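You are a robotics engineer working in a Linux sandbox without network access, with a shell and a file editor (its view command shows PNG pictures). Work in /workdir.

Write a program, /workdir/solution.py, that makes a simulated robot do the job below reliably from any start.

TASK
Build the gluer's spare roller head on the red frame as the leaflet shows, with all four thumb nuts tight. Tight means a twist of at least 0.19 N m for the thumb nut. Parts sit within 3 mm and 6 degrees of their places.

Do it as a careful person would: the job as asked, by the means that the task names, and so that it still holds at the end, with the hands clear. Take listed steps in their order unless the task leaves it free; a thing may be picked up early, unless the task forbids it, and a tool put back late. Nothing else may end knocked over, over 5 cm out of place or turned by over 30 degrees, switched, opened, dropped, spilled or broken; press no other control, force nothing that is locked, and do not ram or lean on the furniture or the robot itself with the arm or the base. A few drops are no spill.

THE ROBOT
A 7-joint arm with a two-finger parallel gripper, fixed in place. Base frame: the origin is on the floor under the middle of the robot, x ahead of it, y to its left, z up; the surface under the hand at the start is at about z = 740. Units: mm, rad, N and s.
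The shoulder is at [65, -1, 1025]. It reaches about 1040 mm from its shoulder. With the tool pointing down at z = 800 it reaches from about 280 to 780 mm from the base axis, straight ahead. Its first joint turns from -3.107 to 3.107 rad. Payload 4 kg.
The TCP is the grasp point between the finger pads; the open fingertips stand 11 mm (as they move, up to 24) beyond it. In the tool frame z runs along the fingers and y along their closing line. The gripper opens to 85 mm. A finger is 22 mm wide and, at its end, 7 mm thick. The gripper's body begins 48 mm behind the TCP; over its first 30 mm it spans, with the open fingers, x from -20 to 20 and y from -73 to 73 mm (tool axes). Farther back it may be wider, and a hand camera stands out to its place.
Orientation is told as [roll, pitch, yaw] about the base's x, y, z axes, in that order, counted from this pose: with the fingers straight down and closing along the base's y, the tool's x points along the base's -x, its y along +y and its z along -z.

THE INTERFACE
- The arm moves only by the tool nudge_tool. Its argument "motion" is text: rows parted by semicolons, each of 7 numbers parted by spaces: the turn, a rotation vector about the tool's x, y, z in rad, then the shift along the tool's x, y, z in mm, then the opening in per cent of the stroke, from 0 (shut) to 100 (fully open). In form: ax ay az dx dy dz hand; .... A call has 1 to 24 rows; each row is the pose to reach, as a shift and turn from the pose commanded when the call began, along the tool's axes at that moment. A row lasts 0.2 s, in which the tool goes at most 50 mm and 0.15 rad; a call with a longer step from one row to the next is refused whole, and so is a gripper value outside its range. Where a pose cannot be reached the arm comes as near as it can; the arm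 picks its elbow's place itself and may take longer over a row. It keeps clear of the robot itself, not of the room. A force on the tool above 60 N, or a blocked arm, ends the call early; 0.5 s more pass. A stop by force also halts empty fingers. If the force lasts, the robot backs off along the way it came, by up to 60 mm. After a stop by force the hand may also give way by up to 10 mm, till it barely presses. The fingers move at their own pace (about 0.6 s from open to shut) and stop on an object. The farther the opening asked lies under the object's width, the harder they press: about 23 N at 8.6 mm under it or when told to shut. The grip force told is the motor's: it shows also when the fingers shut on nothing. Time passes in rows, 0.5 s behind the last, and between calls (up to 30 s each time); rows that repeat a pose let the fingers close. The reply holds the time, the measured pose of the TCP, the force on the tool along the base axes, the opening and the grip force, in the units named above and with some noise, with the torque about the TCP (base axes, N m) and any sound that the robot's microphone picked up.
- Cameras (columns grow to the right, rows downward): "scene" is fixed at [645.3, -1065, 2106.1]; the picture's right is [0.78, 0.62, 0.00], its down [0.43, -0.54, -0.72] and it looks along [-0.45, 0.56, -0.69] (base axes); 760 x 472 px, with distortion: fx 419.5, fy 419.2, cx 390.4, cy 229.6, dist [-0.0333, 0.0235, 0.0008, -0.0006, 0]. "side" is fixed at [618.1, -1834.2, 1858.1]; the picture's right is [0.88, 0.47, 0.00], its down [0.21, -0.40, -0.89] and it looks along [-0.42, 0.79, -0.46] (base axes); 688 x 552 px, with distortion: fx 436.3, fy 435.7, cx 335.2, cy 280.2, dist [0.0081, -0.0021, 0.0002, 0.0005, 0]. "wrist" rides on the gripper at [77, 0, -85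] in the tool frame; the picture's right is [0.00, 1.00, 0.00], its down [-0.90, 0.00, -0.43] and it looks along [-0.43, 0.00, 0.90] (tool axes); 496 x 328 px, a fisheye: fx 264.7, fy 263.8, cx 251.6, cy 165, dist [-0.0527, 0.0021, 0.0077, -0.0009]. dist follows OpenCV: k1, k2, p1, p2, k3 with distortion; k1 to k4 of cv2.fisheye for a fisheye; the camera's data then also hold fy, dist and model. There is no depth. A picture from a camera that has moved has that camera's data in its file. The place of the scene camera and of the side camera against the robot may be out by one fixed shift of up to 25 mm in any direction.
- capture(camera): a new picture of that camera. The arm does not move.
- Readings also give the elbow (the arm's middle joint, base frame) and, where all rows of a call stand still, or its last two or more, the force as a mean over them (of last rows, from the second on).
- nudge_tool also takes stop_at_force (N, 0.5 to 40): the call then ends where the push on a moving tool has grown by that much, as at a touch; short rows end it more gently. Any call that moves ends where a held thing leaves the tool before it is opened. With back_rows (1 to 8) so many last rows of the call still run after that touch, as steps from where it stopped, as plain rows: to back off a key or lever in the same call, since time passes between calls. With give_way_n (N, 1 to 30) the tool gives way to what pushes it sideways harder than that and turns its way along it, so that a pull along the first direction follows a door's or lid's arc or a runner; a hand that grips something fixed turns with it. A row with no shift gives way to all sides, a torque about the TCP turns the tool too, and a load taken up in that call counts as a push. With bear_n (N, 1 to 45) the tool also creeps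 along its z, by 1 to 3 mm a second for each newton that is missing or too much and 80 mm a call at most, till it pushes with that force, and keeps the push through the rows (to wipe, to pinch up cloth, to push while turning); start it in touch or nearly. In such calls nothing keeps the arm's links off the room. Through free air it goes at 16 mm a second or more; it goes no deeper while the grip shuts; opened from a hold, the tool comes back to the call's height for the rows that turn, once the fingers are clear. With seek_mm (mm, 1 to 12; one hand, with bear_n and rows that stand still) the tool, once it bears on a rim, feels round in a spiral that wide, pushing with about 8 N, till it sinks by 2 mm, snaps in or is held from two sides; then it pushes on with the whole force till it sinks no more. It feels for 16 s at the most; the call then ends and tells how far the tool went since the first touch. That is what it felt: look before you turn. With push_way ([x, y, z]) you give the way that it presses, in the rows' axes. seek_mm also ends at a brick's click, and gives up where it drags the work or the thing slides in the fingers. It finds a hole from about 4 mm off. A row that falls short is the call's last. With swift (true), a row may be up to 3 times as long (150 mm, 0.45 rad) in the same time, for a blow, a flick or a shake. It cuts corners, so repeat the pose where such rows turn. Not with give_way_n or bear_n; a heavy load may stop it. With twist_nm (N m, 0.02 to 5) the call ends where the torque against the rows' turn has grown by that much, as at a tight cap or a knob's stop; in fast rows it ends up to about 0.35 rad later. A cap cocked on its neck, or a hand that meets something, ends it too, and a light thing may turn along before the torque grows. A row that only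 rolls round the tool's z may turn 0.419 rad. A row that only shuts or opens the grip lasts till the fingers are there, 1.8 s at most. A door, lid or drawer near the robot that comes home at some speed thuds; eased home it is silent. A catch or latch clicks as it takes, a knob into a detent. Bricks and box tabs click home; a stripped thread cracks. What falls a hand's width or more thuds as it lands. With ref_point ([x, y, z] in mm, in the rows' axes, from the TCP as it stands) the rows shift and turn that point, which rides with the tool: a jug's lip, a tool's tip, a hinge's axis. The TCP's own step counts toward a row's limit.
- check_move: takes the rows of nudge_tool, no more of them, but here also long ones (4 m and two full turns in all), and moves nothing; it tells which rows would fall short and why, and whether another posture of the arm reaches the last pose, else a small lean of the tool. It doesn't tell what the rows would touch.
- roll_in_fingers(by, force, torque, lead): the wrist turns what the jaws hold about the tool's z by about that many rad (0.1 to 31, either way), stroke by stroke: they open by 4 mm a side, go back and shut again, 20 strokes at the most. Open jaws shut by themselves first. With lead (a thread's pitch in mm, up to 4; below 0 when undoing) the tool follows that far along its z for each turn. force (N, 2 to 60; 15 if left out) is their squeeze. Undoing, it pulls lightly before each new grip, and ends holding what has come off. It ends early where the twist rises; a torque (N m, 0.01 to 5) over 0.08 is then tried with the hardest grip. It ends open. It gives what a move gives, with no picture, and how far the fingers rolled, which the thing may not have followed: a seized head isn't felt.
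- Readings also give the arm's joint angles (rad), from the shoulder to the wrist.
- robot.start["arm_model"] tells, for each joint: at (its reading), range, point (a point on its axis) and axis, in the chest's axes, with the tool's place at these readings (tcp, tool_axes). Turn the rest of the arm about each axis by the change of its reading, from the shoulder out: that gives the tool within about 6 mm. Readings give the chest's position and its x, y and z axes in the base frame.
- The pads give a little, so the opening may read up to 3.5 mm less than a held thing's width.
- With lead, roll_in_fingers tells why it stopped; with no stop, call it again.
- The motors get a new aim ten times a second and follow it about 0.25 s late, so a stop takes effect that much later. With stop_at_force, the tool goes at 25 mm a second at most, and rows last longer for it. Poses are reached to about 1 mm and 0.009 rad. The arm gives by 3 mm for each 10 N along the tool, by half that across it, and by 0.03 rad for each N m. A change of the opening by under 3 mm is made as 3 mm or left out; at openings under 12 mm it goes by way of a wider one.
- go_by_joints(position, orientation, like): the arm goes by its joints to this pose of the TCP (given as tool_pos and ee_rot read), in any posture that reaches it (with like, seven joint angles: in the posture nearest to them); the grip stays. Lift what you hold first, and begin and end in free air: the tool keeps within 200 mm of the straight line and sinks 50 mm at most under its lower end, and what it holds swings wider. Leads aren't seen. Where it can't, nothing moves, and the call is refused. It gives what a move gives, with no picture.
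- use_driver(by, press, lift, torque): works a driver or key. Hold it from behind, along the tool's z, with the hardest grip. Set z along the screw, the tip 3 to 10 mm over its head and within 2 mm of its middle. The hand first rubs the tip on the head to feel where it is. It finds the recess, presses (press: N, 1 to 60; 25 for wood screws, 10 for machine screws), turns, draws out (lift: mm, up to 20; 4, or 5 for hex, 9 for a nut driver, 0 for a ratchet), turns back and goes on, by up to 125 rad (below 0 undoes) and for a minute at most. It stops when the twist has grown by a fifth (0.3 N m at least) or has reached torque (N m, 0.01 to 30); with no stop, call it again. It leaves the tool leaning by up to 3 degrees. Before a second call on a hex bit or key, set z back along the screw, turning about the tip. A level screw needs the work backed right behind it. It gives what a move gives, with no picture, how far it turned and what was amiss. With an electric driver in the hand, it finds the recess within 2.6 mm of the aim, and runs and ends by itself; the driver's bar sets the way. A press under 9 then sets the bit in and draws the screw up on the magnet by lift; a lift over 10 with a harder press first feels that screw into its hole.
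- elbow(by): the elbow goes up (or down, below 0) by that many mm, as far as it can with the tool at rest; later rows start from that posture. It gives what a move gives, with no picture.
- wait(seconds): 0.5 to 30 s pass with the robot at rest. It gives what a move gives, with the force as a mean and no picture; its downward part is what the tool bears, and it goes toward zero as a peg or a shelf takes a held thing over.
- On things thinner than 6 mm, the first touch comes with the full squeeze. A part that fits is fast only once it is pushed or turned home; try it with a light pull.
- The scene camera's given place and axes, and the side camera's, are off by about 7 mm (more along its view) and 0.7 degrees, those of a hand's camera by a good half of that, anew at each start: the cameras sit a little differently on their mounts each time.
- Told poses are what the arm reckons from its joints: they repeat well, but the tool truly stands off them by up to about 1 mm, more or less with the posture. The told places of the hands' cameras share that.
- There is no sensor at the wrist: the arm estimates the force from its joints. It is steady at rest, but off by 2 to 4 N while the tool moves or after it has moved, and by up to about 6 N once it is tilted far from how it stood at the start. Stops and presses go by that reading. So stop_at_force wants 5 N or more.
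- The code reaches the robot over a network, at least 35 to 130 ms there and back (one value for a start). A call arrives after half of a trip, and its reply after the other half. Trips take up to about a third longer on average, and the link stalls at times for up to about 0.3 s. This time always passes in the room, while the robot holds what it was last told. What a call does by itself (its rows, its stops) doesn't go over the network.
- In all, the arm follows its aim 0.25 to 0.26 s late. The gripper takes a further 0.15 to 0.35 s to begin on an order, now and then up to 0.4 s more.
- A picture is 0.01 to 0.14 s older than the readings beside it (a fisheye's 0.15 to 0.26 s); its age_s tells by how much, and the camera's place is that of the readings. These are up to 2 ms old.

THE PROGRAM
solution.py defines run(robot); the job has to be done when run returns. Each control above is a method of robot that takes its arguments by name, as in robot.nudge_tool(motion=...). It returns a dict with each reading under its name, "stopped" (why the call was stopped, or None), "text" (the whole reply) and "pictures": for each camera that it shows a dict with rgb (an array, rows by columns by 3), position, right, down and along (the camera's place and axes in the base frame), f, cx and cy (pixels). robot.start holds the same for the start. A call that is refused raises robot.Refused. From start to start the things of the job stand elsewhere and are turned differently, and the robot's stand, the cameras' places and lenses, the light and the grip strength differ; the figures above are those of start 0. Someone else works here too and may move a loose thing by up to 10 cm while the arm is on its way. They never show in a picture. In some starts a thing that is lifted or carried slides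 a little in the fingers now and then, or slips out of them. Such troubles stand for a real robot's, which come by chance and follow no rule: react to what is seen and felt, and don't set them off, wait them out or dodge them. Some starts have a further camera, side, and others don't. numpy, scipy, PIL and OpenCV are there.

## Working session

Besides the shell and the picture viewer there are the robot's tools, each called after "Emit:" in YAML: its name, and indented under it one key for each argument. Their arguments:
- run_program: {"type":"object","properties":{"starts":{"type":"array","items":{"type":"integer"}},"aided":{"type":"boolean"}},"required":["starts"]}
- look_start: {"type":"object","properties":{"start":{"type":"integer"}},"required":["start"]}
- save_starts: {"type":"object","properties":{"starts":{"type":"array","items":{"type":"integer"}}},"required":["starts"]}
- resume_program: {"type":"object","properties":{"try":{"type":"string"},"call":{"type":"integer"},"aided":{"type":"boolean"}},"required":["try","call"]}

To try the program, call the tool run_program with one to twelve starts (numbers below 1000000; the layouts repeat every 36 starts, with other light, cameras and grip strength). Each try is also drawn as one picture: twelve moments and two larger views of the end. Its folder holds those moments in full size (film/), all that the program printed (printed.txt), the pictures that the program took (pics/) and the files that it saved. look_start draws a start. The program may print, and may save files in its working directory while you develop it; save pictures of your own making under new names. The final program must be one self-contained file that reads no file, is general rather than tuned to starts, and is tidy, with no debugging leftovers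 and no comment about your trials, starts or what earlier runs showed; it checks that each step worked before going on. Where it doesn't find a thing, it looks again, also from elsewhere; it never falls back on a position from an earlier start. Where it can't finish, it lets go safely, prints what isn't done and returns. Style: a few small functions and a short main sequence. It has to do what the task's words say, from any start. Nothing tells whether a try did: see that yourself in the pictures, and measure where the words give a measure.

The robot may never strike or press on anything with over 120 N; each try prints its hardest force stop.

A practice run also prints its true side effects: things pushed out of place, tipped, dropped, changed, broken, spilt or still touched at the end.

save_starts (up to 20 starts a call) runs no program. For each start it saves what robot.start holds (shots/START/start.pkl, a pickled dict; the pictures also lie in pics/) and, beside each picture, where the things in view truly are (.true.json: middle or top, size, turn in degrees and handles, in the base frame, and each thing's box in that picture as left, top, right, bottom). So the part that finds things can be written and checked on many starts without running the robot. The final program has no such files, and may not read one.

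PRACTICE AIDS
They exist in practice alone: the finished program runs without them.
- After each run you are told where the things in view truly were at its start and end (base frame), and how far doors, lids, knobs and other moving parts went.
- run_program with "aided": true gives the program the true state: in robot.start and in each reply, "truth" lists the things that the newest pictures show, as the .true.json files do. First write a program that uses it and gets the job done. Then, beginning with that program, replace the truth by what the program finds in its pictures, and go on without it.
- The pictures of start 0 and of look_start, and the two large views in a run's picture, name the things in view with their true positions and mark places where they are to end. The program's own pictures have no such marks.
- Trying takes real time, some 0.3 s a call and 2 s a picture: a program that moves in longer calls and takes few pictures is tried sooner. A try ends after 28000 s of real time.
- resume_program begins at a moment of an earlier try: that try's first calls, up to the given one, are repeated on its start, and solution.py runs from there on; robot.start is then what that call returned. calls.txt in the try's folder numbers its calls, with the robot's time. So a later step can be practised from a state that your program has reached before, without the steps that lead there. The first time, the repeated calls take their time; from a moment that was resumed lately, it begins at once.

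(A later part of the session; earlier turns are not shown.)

Emit:
run_program:
  starts: [0,3,4,11,12,14,16,19]

```text
start 0: the program ran to its end; ended at 660 s after 340 calls; force stops 0; side effects: none; picture: runs/013_start0/film.png
truly, at the start (base frame, mm): roller frame middle [480.0, 292.0, 823.0], turned -45.0 degrees; glue trough middle [804.0, 126.0, 762.0], turned -164.0 degrees; short bearing block middle [297.0, 305.0, 750.0], turned 117.0 degrees; tall bearing block middle [112.0, 513.0, 773.0], turned -177.0 degrees; keeper block middle [176.0, 470.0, 759.0], turned -48.0 degrees; green buffer middle [127.0, 328.0, 749.0], turned -37.0 degrees; bridge bar middle [74.0, 449.0, 763.0], turned 45.0 degrees; short bearing block middle [540.0, 80.0, 760.0], turned -45.0 degrees; tall bearing block middle [644.0, -16.0, 773.0], turned -30.0 degrees; keeper block middle [667.0, -47.0, 759.0], turned -45.0 degrees; green buffer middle [547.0, -6.0, 758.0], turned 145.0 degrees; bridge bar middle [491.0, 32.0, 763.0], turned 45.0 degrees; ribbed glue roller middle [245.0, 493.0, 775.0], turned -45.0 degrees; chrome roller middle [663.0, 76.0, 775.0], turned -45.0 degrees; brass feed plate middle [308.0, 574.0, 764.0], turned -174.0 degrees; stripper comb middle [710.0, 253.0, 753.0], turned 110.0 degrees
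truly, at the end (base frame, mm): roller frame middle [480.0, 292.0, 823.0], turned -45.0 degrees; glue trough middle [14.0, 574.0, 753.0], turned -135.0 degrees; short bearing block middle [297.0, 305.0, 750.0], turned 117.0 degrees; tall bearing block middle [112.0, 513.0, 773.0], turned -177.0 degrees; keeper block middle [176.0, 470.0, 759.0], turned -48.0 degrees; green buffer middle [127.0, 328.0, 749.0], turned -37.0 degrees; bridge bar middle [74.0, 449.0, 763.0], turned 45.0 degrees; short bearing block middle [540.0, 80.0, 760.0], turned -45.0 degrees; tall bearing block middle [644.0, -16.0, 773.0], turned -31.0 degrees; keeper block middle [667.0, -47.0, 759.0], turned -45.0 degrees; green buffer middle [547.0, -6.0, 758.0], turned 145.0 degrees; bridge bar middle [491.0, 32.0, 763.0], turned 45.0 degrees; ribbed glue roller middle [245.0, 493.0, 775.0], turned -45.0 degrees; chrome roller middle [663.0, 76.0, 775.0], turned -45.0 degrees; brass feed plate middle [308.0, 574.0, 764.0], turned -174.0 degrees; stripper comb middle [710.0, 253.0, 753.0], turned 110.0 degrees
p22 the fingers got no grip on the glue trough
p28 the fingers got no grip on the glue trough
p34 the fingers got no grip on the glue trough
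p40 the fingers got no grip on the glue trough
p46 the fingers got no grip on the glue trough
p64 the glue trough is not in the fingers
Stopped: the glue trough is not in the fingers. Not built in: glue trough, short bearing block, short bearing block, ribbed glue roller, stripper comb, feed plate, tall bearing block, tall bearing block, chrome roller, keeper block, keeper block, green buffer, green buffer, bridge bar, bridge bar, thumb nut, thumb nut, thumb nut, thumb nut

start 3: the program ran to its end; ended at 621 s after 348 calls; force stops 0; side effects: none; picture: runs/013_start3/film.png
truly, at the start (base frame, mm): roller frame middle [416.0, 462.0, 823.0], turned 44.0 degrees; glue trough middle [795.0, 343.0, 762.0], turned -112.0 degrees; short bearing block middle [271.0, 551.0, 760.0], turned 123.0 degrees; tall bearing block middle [116.0, 581.0, 769.0], turned -32.0 degrees; keeper block middle [37.0, 636.0, 750.0], turned 57.0 degrees; green buffer middle [169.0, 625.0, 758.0], turned 125.0 degrees; bridge bar middle [93.0, 682.0, 763.0], turned 38.0 degrees; short bearing block middle [552.0, 303.0, 760.0], turned -148.0 degrees; tall bearing block middle [641.0, 210.0, 773.0], turned -100.0 degrees; keeper block middle [667.0, 165.0, 759.0], turned -45.0 degrees; green buffer middle [584.0, 232.0, 758.0], turned -131.0 degrees; bridge bar middle [491.0, 244.0, 763.0], turned 45.0 degrees; ribbed glue roller middle [268.0, 706.0, 775.0], turned -52.0 degrees; chrome roller middle [663.0, 288.0, 775.0], turned -45.0 degrees; brass feed plate middle [362.0, 821.0, 755.0], turned 172.0 degrees; stripper comb middle [673.0, 404.0, 765.0], turned -45.0 degrees
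truly, at the end (base frame, mm): roller frame middle [416.0, 462.0, 823.0], turned 44.0 degrees; glue trough middle [748.0, 39.0, 753.0], turned -134.0 degrees; short bearing block middle [271.0, 551.0, 760.0], turned 123.0 degrees; tall bearing block middle [116.0, 581.0, 769.0], turned -32.0 degrees; keeper block middle [37.0, 636.0, 750.0], turned 57.0 degrees; green buffer middle [169.0, 625.0, 758.0], turned 125.0 degrees; bridge bar middle [93.0, 682.0, 763.0], turned 38.0 degrees; short bearing block middle [552.0, 303.0, 760.0], turned -148.0 degrees; tall bearing block middle [641.0, 210.0, 773.0], turned -100.0 degrees; keeper block middle [667.0, 165.0, 759.0], turned -45.0 degrees; green buffer middle [584.0, 232.0, 758.0], turned -131.0 degrees; bridge bar middle [491.0, 244.0, 763.0], turned 45.0 degrees; ribbed glue roller middle [268.0, 706.0, 775.0], turned -52.0 degrees; chrome roller middle [663.0, 288.0, 775.0], turned -45.0 degrees; brass feed plate middle [362.0, 821.0, 755.0], turned 172.0 degrees; stripper comb middle [673.0, 404.0, 765.0], turned -45.0 degrees
p22 the fingers got no grip on the glue trough
p28 the fingers got no grip on the glue trough
p34 the fingers got no grip on the glue trough
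p40 the fingers got no grip on the glue trough
p62 the fingers got no grip on the glue trough
Stopped: the fingers got no grip on the glue trough. Not built in: glue trough, short bearing block, short bearing block, ribbed glue roller, stripper comb, feed plate, tall bearing block, tall bearing block, chrome roller, keeper block, keeper block, green buffer, green buffer, bridge bar, bridge bar, thumb nut, thumb nut, thumb nut, thumb nut

start 4: the program ran to its end; ended at 1064 s after 509 calls; force stops 0; side effects: none; picture: runs/013_start4/film.png
truly, at the start (base frame, mm): roller frame middle [559.0, 464.0, 823.0], turned -122.0 degrees; glue trough middle [883.0, 265.0, 762.0], turned -45.0 degrees; short bearing block middle [351.0, 526.0, 760.0], turned 91.0 degrees; tall bearing block middle [213.0, 643.0, 773.0], turned -16.0 degrees; keeper block middle [200.0, 561.0, 759.0], turned -36.0 degrees; green buffer middle [316.0, 580.0, 758.0], turned -177.0 degrees; bridge bar middle [162.0, 617.0, 763.0], turned 48.0 degrees; short bearing block middle [681.0, 248.0, 760.0], turned 82.0 degrees; tall bearing block middle [736.0, 162.0, 773.0], turned -157.0 degrees; keeper block middle [773.0, 129.0, 759.0], turned -45.0 degrees; green buffer middle [658.0, 148.0, 758.0], turned -45.0 degrees; bridge bar middle [598.0, 209.0, 763.0], turned 45.0 degrees; ribbed glue roller middle [330.0, 671.0, 775.0], turned -42.0 degrees; chrome roller middle [769.0, 252.0, 775.0], turned -45.0 degrees; brass feed plate middle [406.0, 753.0, 756.0], turned 65.0 degrees; stripper comb middle [811.0, 430.0, 753.0], turned -55.0 degrees
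truly, at the end (base frame, mm): roller frame middle [495.0, 399.0, 823.0], turned -123.0 degrees; glue trough middle [883.0, 265.0, 762.0], turned -45.0 degrees; short bearing block middle [351.0, 526.0, 760.0], turned 91.0 degrees; tall bearing block middle [213.0, 643.0, 773.0], turned -16.0 degrees; keeper block middle [200.0, 561.0, 759.0], turned -36.0 degrees; bridge bar middle [162.0, 617.0, 763.0], turned 48.0 degrees; short bearing block middle [629.0, 264.0, 760.0], turned 150.0 degrees; tall bearing block middle [682.0, 198.0, 773.0], turned -90.0 degrees; keeper block middle [819.0, -6.0, 750.0], turned -60.0 degrees; green buffer middle [658.0, 148.0, 758.0], turned -45.0 degrees; bridge bar middle [597.0, 208.0, 763.0], turned 45.0 degrees; ribbed glue roller middle [330.0, 671.0, 775.0], turned -42.0 degrees; chrome roller middle [127.0, 770.0, 758.0], turned 30.0 degrees; brass feed plate middle [406.0, 753.0, 756.0], turned 65.0 degrees; stripper comb middle [811.0, 430.0, 753.0], turned -55.0 degrees; thumb nut middle [268.0, 523.0, 756.0], turned 138.0 degrees
Stopped: there is no way to take hold of the glue trough. Not built in: glue trough, short bearing block, short bearing block, ribbed glue roller, stripper comb, feed plate, tall bearing block, tall bearing block, chrome roller, keeper block, keeper block, green buffer, green buffer, bridge bar, bridge bar, thumb nut, thumb nut, thumb nut, thumb nut

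start 11: the program ran to its end; ended at 625 s after 321 calls; force stops 0; side effects: none; picture: runs/013_start11/film.png
truly, at the start (base frame, mm): roller frame middle [507.0, 329.0, 823.0], turned -54.0 degrees; glue trough middle [812.0, 124.0, 762.0], turned -45.0 degrees; short bearing block middle [398.0, 445.0, 760.0], turned -64.0 degrees; tall bearing block middle [188.0, 419.0, 773.0], turned -14.0 degrees; keeper block middle [115.0, 417.0, 755.0], turned -42.0 degrees; green buffer middle [144.0, 392.0, 749.0], turned 11.0 degrees; bridge bar middle [110.0, 484.0, 763.0], turned 45.0 degrees; short bearing block middle [575.0, 115.0, 760.0], turned -45.0 degrees; tall bearing block middle [598.0, 59.0, 773.0], turned 45.0 degrees; keeper block middle [702.0, -12.0, 759.0], turned -45.0 degrees; green buffer middle [635.0, 88.0, 758.0], turned 46.0 degrees; bridge bar middle [527.0, 67.0, 763.0], turned 45.0 degrees; ribbed glue roller middle [281.0, 528.0, 775.0], turned -45.0 degrees; chrome roller middle [698.0, 111.0, 775.0], turned -45.0 degrees; brass feed plate middle [393.0, 561.0, 756.0], turned 28.0 degrees; stripper comb middle [763.0, 285.0, 752.0], turned 111.0 degrees
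truly, at the end (base frame, mm): roller frame middle [507.0, 329.0, 823.0], turned -54.0 degrees; glue trough middle [47.0, 614.0, 753.0], turned 44.0 degrees; short bearing block middle [398.0, 445.0, 760.0], turned -64.0 degrees; tall bearing block middle [188.0, 419.0, 773.0], turned -14.0 degrees; keeper block middle [115.0, 417.0, 755.0], turned -42.0 degrees; green buffer middle [144.0, 392.0, 749.0], turned 11.0 degrees; bridge bar middle [110.0, 484.0, 763.0], turned 45.0 degrees; short bearing block middle [575.0, 115.0, 760.0], turned -45.0 degrees; tall bearing block middle [598.0, 59.0, 773.0], turned 45.0 degrees; keeper block middle [702.0, -12.0, 759.0], turned -45.0 degrees; green buffer middle [635.0, 88.0, 758.0], turned 46.0 degrees; bridge bar middle [527.0, 67.0, 763.0], turned 45.0 degrees; ribbed glue roller middle [281.0, 528.0, 775.0], turned -45.0 degrees; chrome roller middle [698.0, 111.0, 775.0], turned -45.0 degrees; brass feed plate middle [393.0, 561.0, 756.0], turned 28.0 degrees; stripper comb middle [763.0, 285.0, 752.0], turned 111.0 degrees
p18 the fingers got no grip on the glue trough
p28 the fingers got no grip on the glue trough
p34 the fingers got no grip on the glue trough
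p40 the fingers got no grip on the glue trough
p58 the fingers got no grip on the glue trough
Stopped: the fingers got no grip on the glue trough. Not built in: glue trough, short bearing block, short bearing block, ribbed glue roller, stripper comb, feed plate, tall bearing block, tall bearing block, chrome roller, keeper block, keeper block, green buffer, green buffer, bridge bar, bridge bar, thumb nut, thumb nut, thumb nut, thumb nut

start 12: the program ran to its end; ended at 672 s after 357 calls; force stops 0; side effects: none; picture: runs/013_start12/film.png
truly, at the start (base frame, mm): roller frame middle [566.0, 391.0, 823.0], turned 55.0 degrees; glue trough middle [876.0, 217.0, 762.0], turned -43.0 degrees; short bearing block middle [405.0, 463.0, 760.0], turned 31.0 degrees; tall bearing block middle [278.0, 453.0, 773.0], turned 149.0 degrees; keeper block middle [213.0, 588.0, 759.0], turned 34.0 degrees; green buffer middle [194.0, 485.0, 749.0], turned 46.0 degrees; bridge bar middle [186.0, 558.0, 763.0], turned 45.0 degrees; short bearing block middle [646.0, 188.0, 760.0], turned -126.0 degrees; tall bearing block middle [704.0, 138.0, 773.0], turned -43.0 degrees; keeper block middle [770.0, 77.0, 759.0], turned -43.0 degrees; green buffer middle [691.0, 34.0, 758.0], turned 155.0 degrees; bridge bar middle [592.0, 149.0, 763.0], turned 47.0 degrees; ribbed glue roller middle [357.0, 602.0, 775.0], turned -45.0 degrees; chrome roller middle [761.0, 200.0, 775.0], turned -43.0 degrees; brass feed plate middle [426.0, 700.0, 762.0], turned -147.0 degrees; stripper comb middle [825.0, 369.0, 754.0], turned -78.0 degrees
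truly, at the end (base frame, mm): roller frame middle [537.0, 358.0, 823.0], turned 54.0 degrees; glue trough middle [119.0, 684.0, 753.0], turned 44.0 degrees; short bearing block middle [405.0, 463.0, 760.0], turned 31.0 degrees; tall bearing block middle [278.0, 453.0, 773.0], turned 149.0 degrees; keeper block middle [213.0, 588.0, 759.0], turned 34.0 degrees; green buffer middle [194.0, 485.0, 749.0], turned 46.0 degrees; bridge bar middle [186.0, 558.0, 763.0], turned 45.0 degrees; short bearing block middle [646.0, 188.0, 760.0], turned -126.0 degrees; tall bearing block middle [704.0, 138.0, 773.0], turned -43.0 degrees; keeper block middle [770.0, 77.0, 759.0], turned -43.0 degrees; green buffer middle [691.0, 34.0, 758.0], turned 155.0 degrees; bridge bar middle [592.0, 149.0, 763.0], turned 47.0 degrees; ribbed glue roller middle [357.0, 602.0, 775.0], turned -45.0 degrees; chrome roller middle [761.0, 200.0, 775.0], turned -43.0 degrees; brass feed plate middle [426.0, 700.0, 762.0], turned -147.0 degrees; stripper comb middle [825.0, 369.0, 754.0], turned -78.0 degrees
p26 the fingers got no grip on the glue trough
p32 the fingers got no grip on the glue trough
p38 the fingers got no grip on the glue trough
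p44 the fingers got no grip on the glue trough
Stopped: the fingers got no grip on the glue trough. Not built in: glue trough, short bearing block, short bearing block, ribbed glue roller, stripper comb, feed plate, tall bearing block, tall bearing block, chrome roller, keeper block, keeper block, green buffer, green buffer, bridge bar, bridge bar, thumb nut, thumb nut, thumb nut, thumb nut

start 14: the program ran to its end; ended at 678 s after 356 calls; force stops 0; side effects: none; picture: runs/013_start14/film.png
truly, at the start (base frame, mm): roller frame middle [472.0, 265.0, 823.0], turned 53.0 degrees; glue trough middle [807.0, 128.0, 761.0], turned 116.0 degrees; short bearing block middle [372.0, 341.0, 751.0], turned -40.0 degrees; tall bearing block middle [127.0, 526.0, 773.0], turned -111.0 degrees; keeper block middle [155.0, 428.0, 759.0], turned 105.0 degrees; green buffer middle [242.0, 426.0, 758.0], turned 25.0 degrees; bridge bar middle [82.0, 449.0, 763.0], turned 50.0 degrees; short bearing block middle [557.0, 48.0, 760.0], turned -166.0 degrees; tall bearing block middle [610.0, -15.0, 773.0], turned 13.0 degrees; keeper block middle [650.0, -42.0, 759.0], turned -45.0 degrees; green buffer middle [552.0, -28.0, 758.0], turned -45.0 degrees; bridge bar middle [491.0, 32.0, 763.0], turned 45.0 degrees; ribbed glue roller middle [248.0, 508.0, 775.0], turned -40.0 degrees; chrome roller middle [663.0, 76.0, 775.0], turned -45.0 degrees; brass feed plate middle [327.0, 648.0, 753.0], turned 100.0 degrees; stripper comb middle [678.0, 216.0, 763.0], turned 161.0 degrees
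truly, at the end (base frame, mm): roller frame middle [472.0, 265.0, 823.0], turned 53.0 degrees; glue trough middle [749.0, -156.0, 753.0], turned 45.0 degrees; short bearing block middle [372.0, 341.0, 751.0], turned -40.0 degrees; tall bearing block middle [127.0, 526.0, 773.0], turned -111.0 degrees; keeper block middle [155.0, 428.0, 759.0], turned 105.0 degrees; green buffer middle [242.0, 426.0, 758.0], turned 25.0 degrees; bridge bar middle [82.0, 449.0, 763.0], turned 50.0 degrees; short bearing block middle [557.0, 48.0, 760.0], turned -166.0 degrees; tall bearing block middle [610.0, -15.0, 773.0], turned 13.0 degrees; keeper block middle [650.0, -42.0, 759.0], turned -45.0 degrees; green buffer middle [552.0, -28.0, 758.0], turned -45.0 degrees; bridge bar middle [491.0, 32.0, 763.0], turned 45.0 degrees; ribbed glue roller middle [248.0, 508.0, 775.0], turned -40.0 degrees; chrome roller middle [663.0, 76.0, 775.0], turned -45.0 degrees; brass feed plate middle [327.0, 648.0, 753.0], turned 100.0 degrees; stripper comb middle [678.0, 216.0, 763.0], turned 161.0 degrees
p22 the fingers got no grip on the glue trough
p28 the fingers got no grip on the glue trough
p34 the fingers got no grip on the glue trough
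p40 the fingers got no grip on the glue trough
p50 the fingers got no grip on the glue trough
Stopped: the fingers got no grip on the glue trough. Not built in: glue trough, short bearing block, short bearing block, ribbed glue roller, stripper comb, feed plate, tall bearing block, tall bearing block, chrome roller, keeper block, keeper block, green buffer, green buffer, bridge bar, bridge bar, thumb nut, thumb nut, thumb nut, thumb nut

start 16: the program ran to its end; ended at 683 s after 355 calls; force stops 0; side effects: none; picture: runs/013_start16/film.png
truly, at the start (base frame, mm): roller frame middle [461.0, 358.0, 823.0], turned 72.0 degrees; glue trough middle [821.0, 196.0, 762.0], turned -47.0 degrees; short bearing block middle [316.0, 453.0, 760.0], turned 71.0 degrees; tall bearing block middle [214.0, 547.0, 773.0], turned 24.0 degrees; keeper block middle [118.0, 486.0, 754.0], turned -155.0 degrees; green buffer middle [150.0, 573.0, 758.0], turned 86.0 degrees; bridge bar middle [110.0, 555.0, 763.0], turned 45.0 degrees; short bearing block middle [583.0, 194.0, 760.0], turned -47.0 degrees; tall bearing block middle [604.0, 141.0, 773.0], turned -34.0 degrees; keeper block middle [698.0, 46.0, 759.0], turned 136.0 degrees; green buffer middle [658.0, 154.0, 758.0], turned 55.0 degrees; bridge bar middle [534.0, 148.0, 763.0], turned 43.0 degrees; ribbed glue roller middle [281.0, 599.0, 775.0], turned -45.0 degrees; chrome roller middle [706.0, 186.0, 775.0], turned -47.0 degrees; brass feed plate middle [358.0, 717.0, 758.0], turned -9.0 degrees; stripper comb middle [856.0, 306.0, 747.0], turned -153.0 degrees
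truly, at the end (base frame, mm): roller frame middle [461.0, 358.0, 823.0], turned 72.0 degrees; glue trough middle [130.0, 715.0, 753.0], turned 46.0 degrees; short bearing block middle [316.0, 453.0, 760.0], turned 71.0 degrees; tall bearing block middle [214.0, 547.0, 773.0], turned 24.0 degrees; keeper block middle [118.0, 486.0, 754.0], turned -155.0 degrees; green buffer middle [150.0, 573.0, 758.0], turned 86.0 degrees; bridge bar middle [110.0, 555.0, 763.0], turned 45.0 degrees; short bearing block middle [583.0, 194.0, 760.0], turned -47.0 degrees; tall bearing block middle [604.0, 141.0, 773.0], turned -34.0 degrees; keeper block middle [698.0, 46.0, 759.0], turned 136.0 degrees; green buffer middle [658.0, 154.0, 758.0], turned 55.0 degrees; bridge bar middle [534.0, 148.0, 763.0], turned 43.0 degrees; ribbed glue roller middle [281.0, 599.0, 775.0], turned -45.0 degrees; chrome roller middle [706.0, 186.0, 775.0], turned -47.0 degrees; brass feed plate middle [358.0, 717.0, 758.0], turned -9.0 degrees; stripper comb middle [856.0, 306.0, 747.0], turned -153.0 degrees
p22 the fingers got no grip on the glue trough
p28 the fingers got no grip on the glue trough
p34 the fingers got no grip on the glue trough
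p40 the fingers got no grip on the glue trough
p46 the fingers got no grip on the glue trough
p52 the fingers got no grip on the glue trough
p58 the fingers got no grip on the glue trough
p64 the fingers got no grip on the glue trough
p70 the fingers got no grip on the glue trough
Stopped: the fingers got no grip on the glue trough. Not built in: glue trough, short bearing block, short bearing block, ribbed glue roller, stripper comb, feed plate, tall bearing block, tall bearing block, chrome roller, keeper block, keeper block, green buffer, green buffer, bridge bar, bridge bar, thumb nut, thumb nut, thumb nut, thumb nut

start 19: the program ran to its end; ended at 714 s after 373 calls; force stops 0; side effects: none; picture: runs/013_start19/film.png
truly, at the start (base frame, mm): roller frame middle [451.0, 427.0, 823.0], turned -46.0 degrees; glue trough middle [808.0, 354.0, 753.0], turned 94.0 degrees; short bearing block middle [311.0, 469.0, 750.0], turned 124.0 degrees; tall bearing block middle [141.0, 514.0, 773.0], turned 122.0 degrees; keeper block middle [122.0, 652.0, 759.0], turned 70.0 degrees; green buffer middle [235.0, 552.0, 758.0], turned -66.0 degrees; bridge bar middle [74.0, 590.0, 763.0], turned 45.0 degrees; short bearing block middle [540.0, 221.0, 760.0], turned -45.0 degrees; tall bearing block middle [612.0, 45.0, 773.0], turned -76.0 degrees; keeper block middle [667.0, 94.0, 759.0], turned -45.0 degrees; green buffer middle [579.0, 199.0, 758.0], turned 58.0 degrees; bridge bar middle [491.0, 173.0, 763.0], turned 45.0 degrees; ribbed glue roller middle [245.0, 634.0, 775.0], turned -45.0 degrees; chrome roller middle [663.0, 217.0, 775.0], turned -45.0 degrees; brass feed plate middle [402.0, 731.0, 752.0], turned 102.0 degrees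; stripper comb middle [673.0, 334.0, 765.0], turned -45.0 degrees
truly, at the end (base frame, mm): roller frame middle [451.0, 427.0, 823.0], turned -46.0 degrees; glue trough middle [748.0, -73.0, 753.0], turned 46.0 degrees; short bearing block middle [311.0, 469.0, 750.0], turned 124.0 degrees; tall bearing block middle [141.0, 514.0, 773.0], turned 122.0 degrees; keeper block middle [122.0, 652.0, 759.0], turned 70.0 degrees; green buffer middle [235.0, 552.0, 758.0], turned -66.0 degrees; bridge bar middle [74.0, 590.0, 763.0], turned 45.0 degrees; short bearing block middle [540.0, 221.0, 760.0], turned -45.0 degrees; tall bearing block middle [612.0, 45.0, 773.0], turned -76.0 degrees; keeper block middle [667.0, 94.0, 759.0], turned -45.0 degrees; green buffer middle [579.0, 199.0, 758.0], turned 58.0 degrees; bridge bar middle [491.0, 173.0, 763.0], turned 45.0 degrees; ribbed glue roller middle [245.0, 634.0, 775.0], turned -45.0 degrees; chrome roller middle [663.0, 217.0, 775.0], turned -45.0 degrees; brass feed plate middle [402.0, 731.0, 752.0], turned 102.0 degrees; stripper comb middle [673.0, 334.0, 765.0], turned -45.0 degrees
p22 the fingers got no grip on the glue trough
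p28 the fingers got no grip on the glue trough
p34 the fingers got no grip on the glue trough
p40 the fingers got no grip on the glue trough
p50 the fingers got no grip on the glue trough
p56 the fingers got no grip on the glue trough
p62 the fingers got no grip on the glue trough
p68 the fingers got no grip on the glue trough
Stopped: the fingers got no grip on the glue trough. Not built in: glue trough, short bearing block, short bearing block, ribbed glue roller, stripper comb, feed plate, tall bearing block, tall bearing block, chrome roller, keeper block, keeper block, green buffer, green buffer, bridge bar, bridge bar, thumb nut, thumb nut, thumb nut, thumb nut
```

```bash
cd /workdir && cat src/3_bench.py src/4_arm.py src/5_look.py
```

```text
# ---------------------------------------------------------------- the bench

CELL, EXTENT = 3, 1440  # the grid of the overhead maps


@dataclass(eq=False)
class Part:
    kind: Kind
    pose: np.ndarray
    seat: tuple = None  # set once it is built in

    @property
    def middle(self):
        return apply(self.pose, self.kind.shape.middle)


def blobs(mask, least):
    """The outlines of the patches in a map that are larger than `least` square mm."""
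    outlines = cv2.findContours(mask.astype(np.uint8), cv2.RETR_EXTERNAL, cv2.CHAIN_APPROX_SIMPLE)[0]
    return [outline for outline in outlines if cv2.contourArea(outline) * CELL ** 2 > least]


def opened(mask, radius):
    return cv2.morphologyEx(mask.astype(np.uint8), cv2.MORPH_OPEN, disc(round(radius / CELL)))


def filled(like, outlines):
    mask = np.zeros(like.shape, np.uint8)
    for outline in outlines:
        cv2.fillConvexPoly(mask, np.int32(np.round(outline)), 1)
    return mask


class Bench:
    """What is known of the bench: the frame, the parts and the height of what they lie on."""

    def __init__(self, centre):
        self.corner = np.round(centre[:2]) - EXTENT // 2
        steps = np.arange(EXTENT // CELL) * CELL + CELL // 2
        self.cells = np.dstack([*np.meshgrid(self.corner[0] + steps, self.corner[1] + steps), np.zeros((len(steps),) * 2)])
        self.frame, self.parts = None, []
        self.mistaken, self.failed = [], []  # parts that proved not to be there, tool poses that gave no grip
        self.area = np.ones(self.cells.shape[:2], np.uint8)  # where parts can lie
        self.ground = self.area * TABLE
        self.bare, self.boards = self.area < 0, []

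    def things(self, but=None, near=None):
        """Shapes and poses of the frame and the parts (near a place)."""
        return [(FRAME.shape, self.frame)] * (self.frame is not None) + [
            (part.kind.shape, part.pose) for part in self.parts
            if part is not but and (near is None or norm(part.middle - near) < 60 + part.kind.shape.size.max() / 2)]

    def shift_frame(self, frame):
        """Takes a new pose for the frame, and with it for the parts that are built in."""
        for part in self.parts:
            if part.seat is not None:
                part.pose = frame @ inv(self.frame) @ part.pose
        self.frame = frame

    def overhead(self, views, colours, height, things):
        """For each cell at this height, the share of the views that show these colours there."""
        hits, seen = 0, 0.02
        for view in views:
            uv = view.project(self.cells + Z * height)
            weight = sample(view.clear_of(things), uv) * (200 / norm(self.cells + Z * height - view.eye, axis=2)) ** 2
            behind = view.eye + (self.cells + Z * height - view.eye) * (view.eye[2] - TABLE) / (view.eye[2] - height)
            weight *= sample(self.area, (behind[..., :2] - self.corner) / CELL)
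            hits, seen = hits + weight * sample(view.mask(colours), uv), seen + weight
        return np.float32(hits / seen)

    def chart(self, views):
        """Maps the mat, the boards and tall things like the leaflet."""
        self.area[:] = 1
        mat = self.overhead(views, ('mat',), TABLE, self.things())
        wood = self.overhead(views, ('wood',), BOARD, self.things())
        top = filled(mat, [cv2.convexHull(np.vstack(blobs(opened(mat > 0.5, 6), 5000)))])
        outlines = [cv2.boxPoints(cv2.minAreaRect(b)) for b in blobs(opened(wood > 0.5, 9) * top, 30000)]
        boards = filled(mat, outlines)
        self.boards = [np.c_[(outline + 0.5) * CELL + self.corner, np.full(4, BOARD)] for outline in outlines]
        strange = (cv2.blur(mat + wood, (5, 5)) < 0.3) * top * (1 - boards) * (1 - self.footprint(self.things(), 30))
        tall = filled(mat, [cv2.convexHull(b) for b in blobs(opened(strange, 45), 0)])
        tall |= cv2.dilate(tall, disc(24 // CELL)) * strange
        self.area = cv2.erode(top * (1 - tall), disc(2)) * (norm(self.cells[..., :2] - SHOULDER[:2], axis=2) < 990)
        self.ground = np.where(boards, BOARD, TABLE) + np.minimum(270, 2.5 * CELL * cv2.distanceTransform(tall, cv2.DIST_L2, 3))
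        self.bare = np.where(boards, wood, mat) * self.area > 0.6

    def footprint(self, things, margin):
        outlines = [cv2.convexHull(np.float32((apply(T, shape.edges)[:, :2] - self.corner) / CELL)) for shape, T in things]
        return cv2.dilate(filled(self.area, outlines), disc(margin // CELL))

    def hints(self, kind, views, count):
        """The places with the most of a kind's colour that no known part explains."""
        size = np.sort(kind.shape.size)
        share = self.overhead(views, kind.colours, BOARD + 0.6 * kind.shape.size[2], self.things())
        blur = 0.28 * np.sqrt(size[1] * size[2]) / CELL
        share = cv2.GaussianBlur(share, (0, 0), blur) - cv2.GaussianBlur(share, (0, 0), 2 * blur)
        peaks = (share == cv2.dilate(share, disc(4))) & (share > 0.04) & (self.area > 0)
        return self.cells[peaks][np.argsort(-share[peaks])[:count]] + Z * (BOARD + 10)

    def missing(self, kind):
        return len(kind.seats) - sum(part.kind is kind for part in self.parts)

    def nearest(self, views, place):
        """The four nearest views in which the frame and the fingers leave a place in sight."""
        views = [view for view in views if view.sees(place[None], self.things()[:1])[0]]
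        return sorted(views, key=lambda view: norm(view.eye - place))[:4]

    def forget(self, views):
        """Drops the loose parts whose places the views show to be empty."""
        for part in [part for part in self.parts if part.seat is None]:
            near, others = self.nearest(views, part.middle), self.things(part, part.middle)
            if len(near) > 1:
                seen = judge(part.kind, fit(part.kind.shape, part.pose, near, others=others), near, others)
                if seen.length > 100 and seen.edges < 0.25:
                    self.parts.remove(part)

    def discover(self, views):
        """Adds the missing parts that the views show: first the plain cases, then tipped and doubtful ones."""
        kinds = sorted(LEAFLET, key=lambda kind: -kind.shape.size.max())
        for tipped, kind in product((False, True), kinds):
            sightings = []
            for place in self.hints(kind, views, self.missing(kind) + 6) if self.missing(kind) else ():
                near, others = self.nearest(views, place), self.things(near=place)
                if len(near) > 1:
                    sightings += [self.likeliest(kind, candidates(kind, place, near, others, way), near, others)
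                                  for way in {False, tipped}]
            sightings.sort(key=lambda sighting: -sighting.merit)
            if DEBUG: DEBUG('discover', kind, tipped, sightings)
            for sighting in sightings:
                part = Part(kind, sighting.pose)
                doubt = sum(old.kind is kind and norm(old.middle - part.middle) < 15 for old in self.mistaken)
                if self.missing(kind) and sighting.merit > (0.38 if tipped else 0.55) + 0.1 * doubt and self.has_room_for(part):
                    self.parts.append(part)

    def likeliest(self, kind, poses, views, others):
        """The pose that the views bear out best, unless it lies sunk into the bench or floats over it."""
        floor = cv2.erode(np.float32(self.ground).clip(0, BOARD), disc(3))

        def worth(sighting):
            edges = apply(sighting.pose, kind.shape.edges)
            sunk = (lookup(floor, (edges[:, :2] - self.corner) / CELL) - edges[:, 2]).max()
            afloat = 0 if (abs(apply(inv(self.frame), edges.mean(0))[:2]) < (125, 90)).all() else -sunk - 20
            doubt = np.clip(max(sunk - 2, afloat), 0, 10) + (sighting.pose[2, 2] < -0.5)
            return sighting.worth - 0.025 * doubt * sighting.length
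        return max((judge(kind, T, views, others) for T in poses), key=worth)

    def pinpoint(self, part, views):
        """Finds a part's pose anew from near views, and tells its merit."""
        kind, others = part.kind, self.things(part, part.middle)
        for _ in range(3):
            before = part.pose
            poses = [fit(kind.shape, before, views, others=others), *neighbours(kind, before, views, others)]
            poses += [T for way in (False, True) for T in candidates(kind, part.middle, views, others, way, 10)]
            best = self.likeliest(kind, poses, views, others)
            part.pose = best.pose
            if best.edges < judge(kind, poses[0], views, others).edges + 0.02:
                break
        return best.merit

    def has_room_for(self, part):
        skin = apply(part.pose, part.kind.shape.skin[::11])
        return all(shape.contains(apply(inv(T), skin), 1).mean() < 0.12 for shape, T in self.things(part, part.middle))
DEBUG = None


# ---------------------------------------------------------------- the arm

UPPER_ARM, FOREARM, HAND = 420.8, 314.4, 309.5
LONGEST, SHORTEST = 729, 255  # from the shoulder to the wrist
DOWN = pose(turn=Y * np.pi)
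OPEN = 85


def posture(tools):
    """For tool poses, with the elbow up: the wrist's distance from the shoulder, its bend and its roll."""
    across, along = tools[..., :3, 1], tools[..., :3, 2]
    wrist = tools[..., :3, 3] - HAND * along - SHOULDER
    length, level = norm(wrist, axis=-1), norm(wrist[..., :2], axis=-1)
    corner = np.arccos(((length ** 2 + FOREARM ** 2 - UPPER_ARM ** 2) / (2 * length * FOREARM)).clip(-1, 1))
    pitch = (np.arctan2(wrist[..., 2], level) - corner)[..., None]
    outward = wrist * (1, 1, 0) / level[..., None]
    hinge = np.cross(np.cos(pitch) * outward + np.sin(pitch) * Z, along)
    bend = (hinge * np.cross(Z, outward)).sum(-1)
    return length, bend, np.arctan2((np.cross(hinge, across) * along).sum(-1), -(hinge * across).sum(-1))


def strain(tools):
    """How awkward tool poses are for the arm: infinite where it cannot take them."""
    length, bend, roll = posture(tools)
    lean = np.arccos((-tools[..., 2, 2]).clip(-1, 1))
    possible = (length < LONGEST) & (length > SHORTEST) & (bend > 0.06) & (abs(roll) < 2.92) & (lean < 1.25)
    return np.where(possible, lean ** 2 + 0.03 * abs(roll) + (length - 705).clip(0) / 100 + (0.3 - bend).clip(0), np.inf)


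def bearings(tool):
    """A tool pose as the wrist's azimuth and radius, the TCP's height, two leans and a twist."""
    wrist = tool[:3, 3] - HAND * tool[:3, 2] - SHOULDER
    azimuth = np.arctan2(wrist[1], wrist[0])
    tool = pose(turn=-Z * azimuth) @ tool
    axis = np.cross(-Z, tool[:3, 2])
    lean = axis / (norm(axis) + 1e-12) * angle(-Z, tool[:3, 2])
    level, roll = pose(turn=-lean) @ tool, posture(pose(turn=Z * azimuth) @ tool)[2]
    twist = roll + wrap(np.arctan2(level[1, 0], level[0, 0]) - roll)
    return np.array([azimuth, norm(wrist[:2]), tool[2, 3], *lean[:2], twist])


def orientation(azimuth, lean, twist):
    return pose(turn=Z * azimuth) @ pose(turn=(*lean, 0)) @ pose(turn=Z * (twist + np.pi)) @ DOWN


def tool_at(azimuth, radius, height, *turns):
    """The tool pose for such bearings, drawn in as far as the arm's reach requires."""
    tool = orientation(azimuth, turns[:2], turns[2])
    rise = height - HAND * tool[2, 2] - SHOULDER[2]
    radius = min(radius, np.sqrt((LONGEST + 1) ** 2 - rise ** 2))
    return put_at(tool, SHOULDER + (radius * np.cos(azimuth), radius * np.sin(azimuth), rise) + HAND * tool[:3, 2])


def between(a, b, share):
    step = inv(a) @ b
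    return a @ pose(step[:3, 3] * share, turn_of(step) * share)


def paced(way, speed):
    """Poses one row apart along way(0..1), starting and ending gently."""
    steps = [inv(way(t)) @ way(t + 0.1) for t in np.arange(10) / 10]
    rows = 10 * max(max(norm(step[:3, 3]) / speed, norm(turn_of(step)) / 0.13) for step in steps)
    ramp = np.minimum(np.arange(1, np.ceil(rows) + 4), 3)
    pace = np.minimum(ramp, ramp[::-1]) if rows > 1 else np.ones(1)
    return [way(t) for t in np.cumsum(pace) / pace.sum()]


class Arm:
    def __init__(self, robot):
        self.robot, self.opening = robot, OPEN
        self.mount, self.gains = np.eye(4), None
        self.read(robot.start)

    def read(self, reply):
        self.reply, self.width = reply, min(max(reply['gripper_width'], 0), OPEN)
        self.tool = pose(reply['tool_pos'], Rotation.from_euler('xyz', reply['ee_rot']).as_rotvec()) @ DOWN
        return reply

    def follow(self, tools, **options):
        """Runs through the poses; tells whether it did so without being stopped."""
        for first in range(0, len(tools), 24):
            steps = inv(self.tool) @ np.array(tools[first:first + 24])
            rows = (np.r_[turn_of(step), step[:3, 3], self.opening / OPEN * 100] for step in steps)
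            motion = '; '.join(' '.join(f'{value:.4f}' for value in row) for row in rows)
            if self.read(self.robot.nudge_tool(motion=motion, **options))['stopped']:
                return False
        return True

    def glide(self, goal, speed=20, **options):
        """Goes straight to a pose, at `speed` mm a row."""
        start = self.tool
        return self.follow(paced(lambda share: between(start, goal, share), speed), **options)

    def feel(self, goal, speed, force=7):
        """Goes straight to a pose unless something stops it; tells how far it fell short."""
        left = norm((self.tool - goal)[:3, 3])
        while not self.glide(goal, speed, stop_at_force=force):
            before, left = left, norm((self.tool - goal)[:3, 3])
            if left < 1.5 or left > before - 2:
                break
        return norm((self.tool - goal)[:3, 3])

    def settle(self, goal, tolerance=0.25):
        for _ in range(4):
            miss = inv(self.tool) @ goal
            if norm(miss[:3, 3]) < tolerance and norm(turn_of(miss)) < tolerance / 60:
                break
            self.glide(goal)

    def grip(self, opening):
        self.opening = min(opening, OPEN)
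        self.follow([self.tool] * 4)

    def travel(self, goal, relief, opening=OPEN, load=None):
        """Goes up, across and down to a pose, clear of the relief; `load` is what it carries."""
        body = np.vstack([gripper(round(self.width)).skin[::5], gripper(round(opening)).skin[::5] if load is None else load])
        for _ in range(3 if load is None else 1):
            a, b = bearings(self.tool), bearings(goal)
            b[0] = a[0] + wrap(b[0] - a[0])
            up, over = a.copy(), b.copy()
            for _ in range(2):
                level = max(step[2] + 20 - relief.gap(apply(tool_at(*step), body)) for step in np.linspace(up, over, 30))
                up[2], over[2] = max(up[2], level), max(over[2], level)
            rise, cross, sink = (paced(lambda share: tool_at(*(p + share * (q - p))), 40)
                                 for p, q in ((a, up), (up, over), (over, b)))
            if up[2] == a[2] or self.follow(rise):
                self.opening = opening if load is None else self.opening
                if self.follow(cross + sink) and norm((self.tool - goal)[:3, 3]) < 15:
                    return self.settle(goal, 1.5)
            if DEBUG: DEBUG('travel', self.reply['text'])
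        raise Trouble('the arm did not get where it should')

    def photograph(self):
        self.follow([self.tool])
        picture = self.robot.capture(camera='wrist')['pictures']['wrist']
        if self.gains is None:
            self.gains = white_balance(picture)
        return View(picture, self.width, self.gains, self.mount)


class Relief:
    """The height of the bench and the things on it, each grown sideways by a margin."""

    def __init__(self, bench, margin, but=None):
        self.corner = bench.corner
        heights = cv2.resize(np.float32(bench.ground), (EXTENT, EXTENT), interpolation=cv2.INTER_NEAREST)
        for shape, T in bench.things(but):
            skin = apply(T, shape.skin)
            np.maximum.at(heights, self.cells(skin), np.float32(skin[:, 2]))
        self.heights = cv2.dilate(heights, disc(margin) if margin < 6 else np.ones((2 * margin,) * 2, np.uint8))

    def cells(self, points):
        return tuple((points[:, 1::-1] - self.corner[::-1]).astype(int).clip(0, EXTENT - 1).T)

    def gap(self, points):
        """How far the points stay above it."""
        return (points[:, 2] - self.heights[self.cells(points)]).min()


# ---------------------------------------------------------------- looking

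def vantages(bench, target, distance, slant, count, but=None, taken=()):
    """Tool poses from which the camera sees a point from different sides, about `slant` off the vertical."""
    relief, others = Relief(bench, 15), bench.things(but, target)
    azimuth = np.arctan2(*(target - SHOULDER)[1::-1])
    leans = [(0, 0)] + [(r * np.cos(a), r * np.sin(a)) for r in (0.22, 0.45, 0.7, 0.95) for a in around(8)]
    sight = apply(CAMERA, (0, -0.1, 1)) - CAMERA[:3, 3]
    options = list(product(leans, np.linspace(-2.6, 2.6, 9), (1, 1.25, 1.6)))
    tools = np.array([pose(target) @ orientation(azimuth, lean, twist) @ pose(-CAMERA[:3, 3] - sight * distance * more)
                      for lean, twist, more in options])
    lines = tools[:, :3, :3] @ sight / norm(sight)
    costs = 0.4 * strain(tools) + abs(np.arccos(-lines[:, 2]) - slant) + [more for _, _, more in options]
    costs[posture(tools)[0] > LONGEST - 8] = np.inf
    chosen, used = [], [(target - view.eye) / norm(target - view.eye) for view in taken]
    while len(chosen) < count:
        apart = np.arccos((lines @ np.reshape(used, (-1, 3)).T).clip(-1, 1)).min(1, initial=0.75)
        best = np.argmin(costs - 1.6 * apart)
        if costs[best] == np.inf:
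            break
        costs[best], eye = np.inf, apply(tools[best], CAMERA[:3, 3])
        spot = target + lattice((-8, 8), (-8, 8), (4,))
        if (relief.gap(apply(tools[best], gripper(OPEN).skin)) > 12
                and not any(shape.hides(apply(inv(T), eye), apply(inv(T), spot)).sum() > 1 for shape, T in others)):
            chosen.append(tools[best])
            used.append(lines[best])
    return chosen


def look_at(arm, bench, target, distance, slant, count, but=None, taken=()):
    tools, views, relief = vantages(bench, target, distance, slant, count, but, taken), [], Relief(bench, 25)
    while tools:
        nearest = np.argmin([abs(bearings(tool)[5] - bearings(arm.tool)[5]) for tool in tools])
        arm.travel(tools.pop(nearest), relief)
        views.append(arm.photograph())
    return views


def overview(arm, azimuth):
    """A picture from high over the bench."""
    bench = Bench(arm.tool[:3, 3])
    bench.ground += 230
    arm.travel(tool_at(azimuth, 330, 1075, 0, -0.45, 0), Relief(bench, 1))
    return arm.photograph()


def spot_frame(bench, views):
    """The frame's pose where the views show the most red, or None."""
    red = cv2.GaussianBlur(bench.overhead(views, FRAME.colours, TABLE + 15, ()), (0, 0), 45 / CELL)
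    if red.max() < 0.5:
        return None
    place = bench.cells.reshape(-1, 3)[red.argmax()] + Z * TABLE
    span = np.arange(-14, 15) * 3
    poses = search(FRAME, views, [pose(place, Z * yaw) for yaw in around(72)], lattice(span, span, (0,)), keep=4)
    fits = [fit(FRAME.shape, T, views, UPRIGHT, reaches=(6, 5, 4, 3)) for T in poses]
    best = max((judge(FRAME, T, views) for T in fits), key=lambda sighting: sighting.worth)
    return pose((*best.pose[:2, 3], TABLE), Z * turn_of(best.pose)[2]) if best.fill > 0.7 else None


def tour(arm, bench, spread=0.7):
    """Views of the boards, aimed this share of the way from their middles to their corners."""
    boards = sorted(bench.boards, key=lambda corners: norm(corners.mean(0) - arm.tool[:3, 3]))
    targets = [spread * corner + (1 - spread) * corners.mean(0) for corners in boards for corner in corners]
    return [view for target in targets for view in look_at(arm, bench, target, 290, 0.1, 1)]


def look_at_frame(arm, bench):
    return look_at(arm, bench, bench.frame[:3, 3] + Z * 60, 260, 0.3, 4)


def survey(arm):
    """Finds the frame, calibrates the camera on it, charts the bench and finds the parts."""
    start = bearings(arm.tool)[0]
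    for azimuth in sorted((0.5, -0.5, 1.5, -1.5, 2.4, -2.4), key=lambda a: abs(a - 0.4 * start)):
        views = [overview(arm, azimuth)]
        frame = spot_frame(Bench(views[0].eye), views)
        if frame is not None:
            break
    else:
        raise Trouble('the red frame is not to be seen')
    bench = Bench(frame[:3, 3])
    bench.frame = frame
    azimuth = np.arctan2(*(frame[:3, 3] - SHOULDER)[1::-1])
    views += [overview(arm, azimuth + side) for side in (0.6, -0.6)]
    bench.chart(views)
    close = look_at_frame(arm, bench)
    bench.frame, arm.mount = calibrate(frame, views + close)
    bench.frame = max((judge(FRAME, bench.frame @ pose(turn=Z * half), close) for half in (0, np.pi)),
                      key=lambda sighting: sighting.worth).pose
    views += close + tour(arm, bench)
    bench.frame, arm.mount = calibrate(bench.frame, views)
    bench.chart(views)
    bench.discover(views)
    return bench


def look_again(arm, bench, kind, place):
    """Brings the list of loose parts up to date: about a place, and farther afield while one of this kind is missing."""
    views = []
    for spread in (None, 0.7, 1.2):
        if spread is None:
            views += look_at(arm, bench, np.r_[place[:2], BOARD], 280, 0.35, 3)
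        else:
            views += look_at_frame(arm, bench) + tour(arm, bench, spread)
        bench.forget(views)
        bench.discover(views)
        if DEBUG: DEBUG('again', bench, views)
        if not bench.missing(kind):
            break
```

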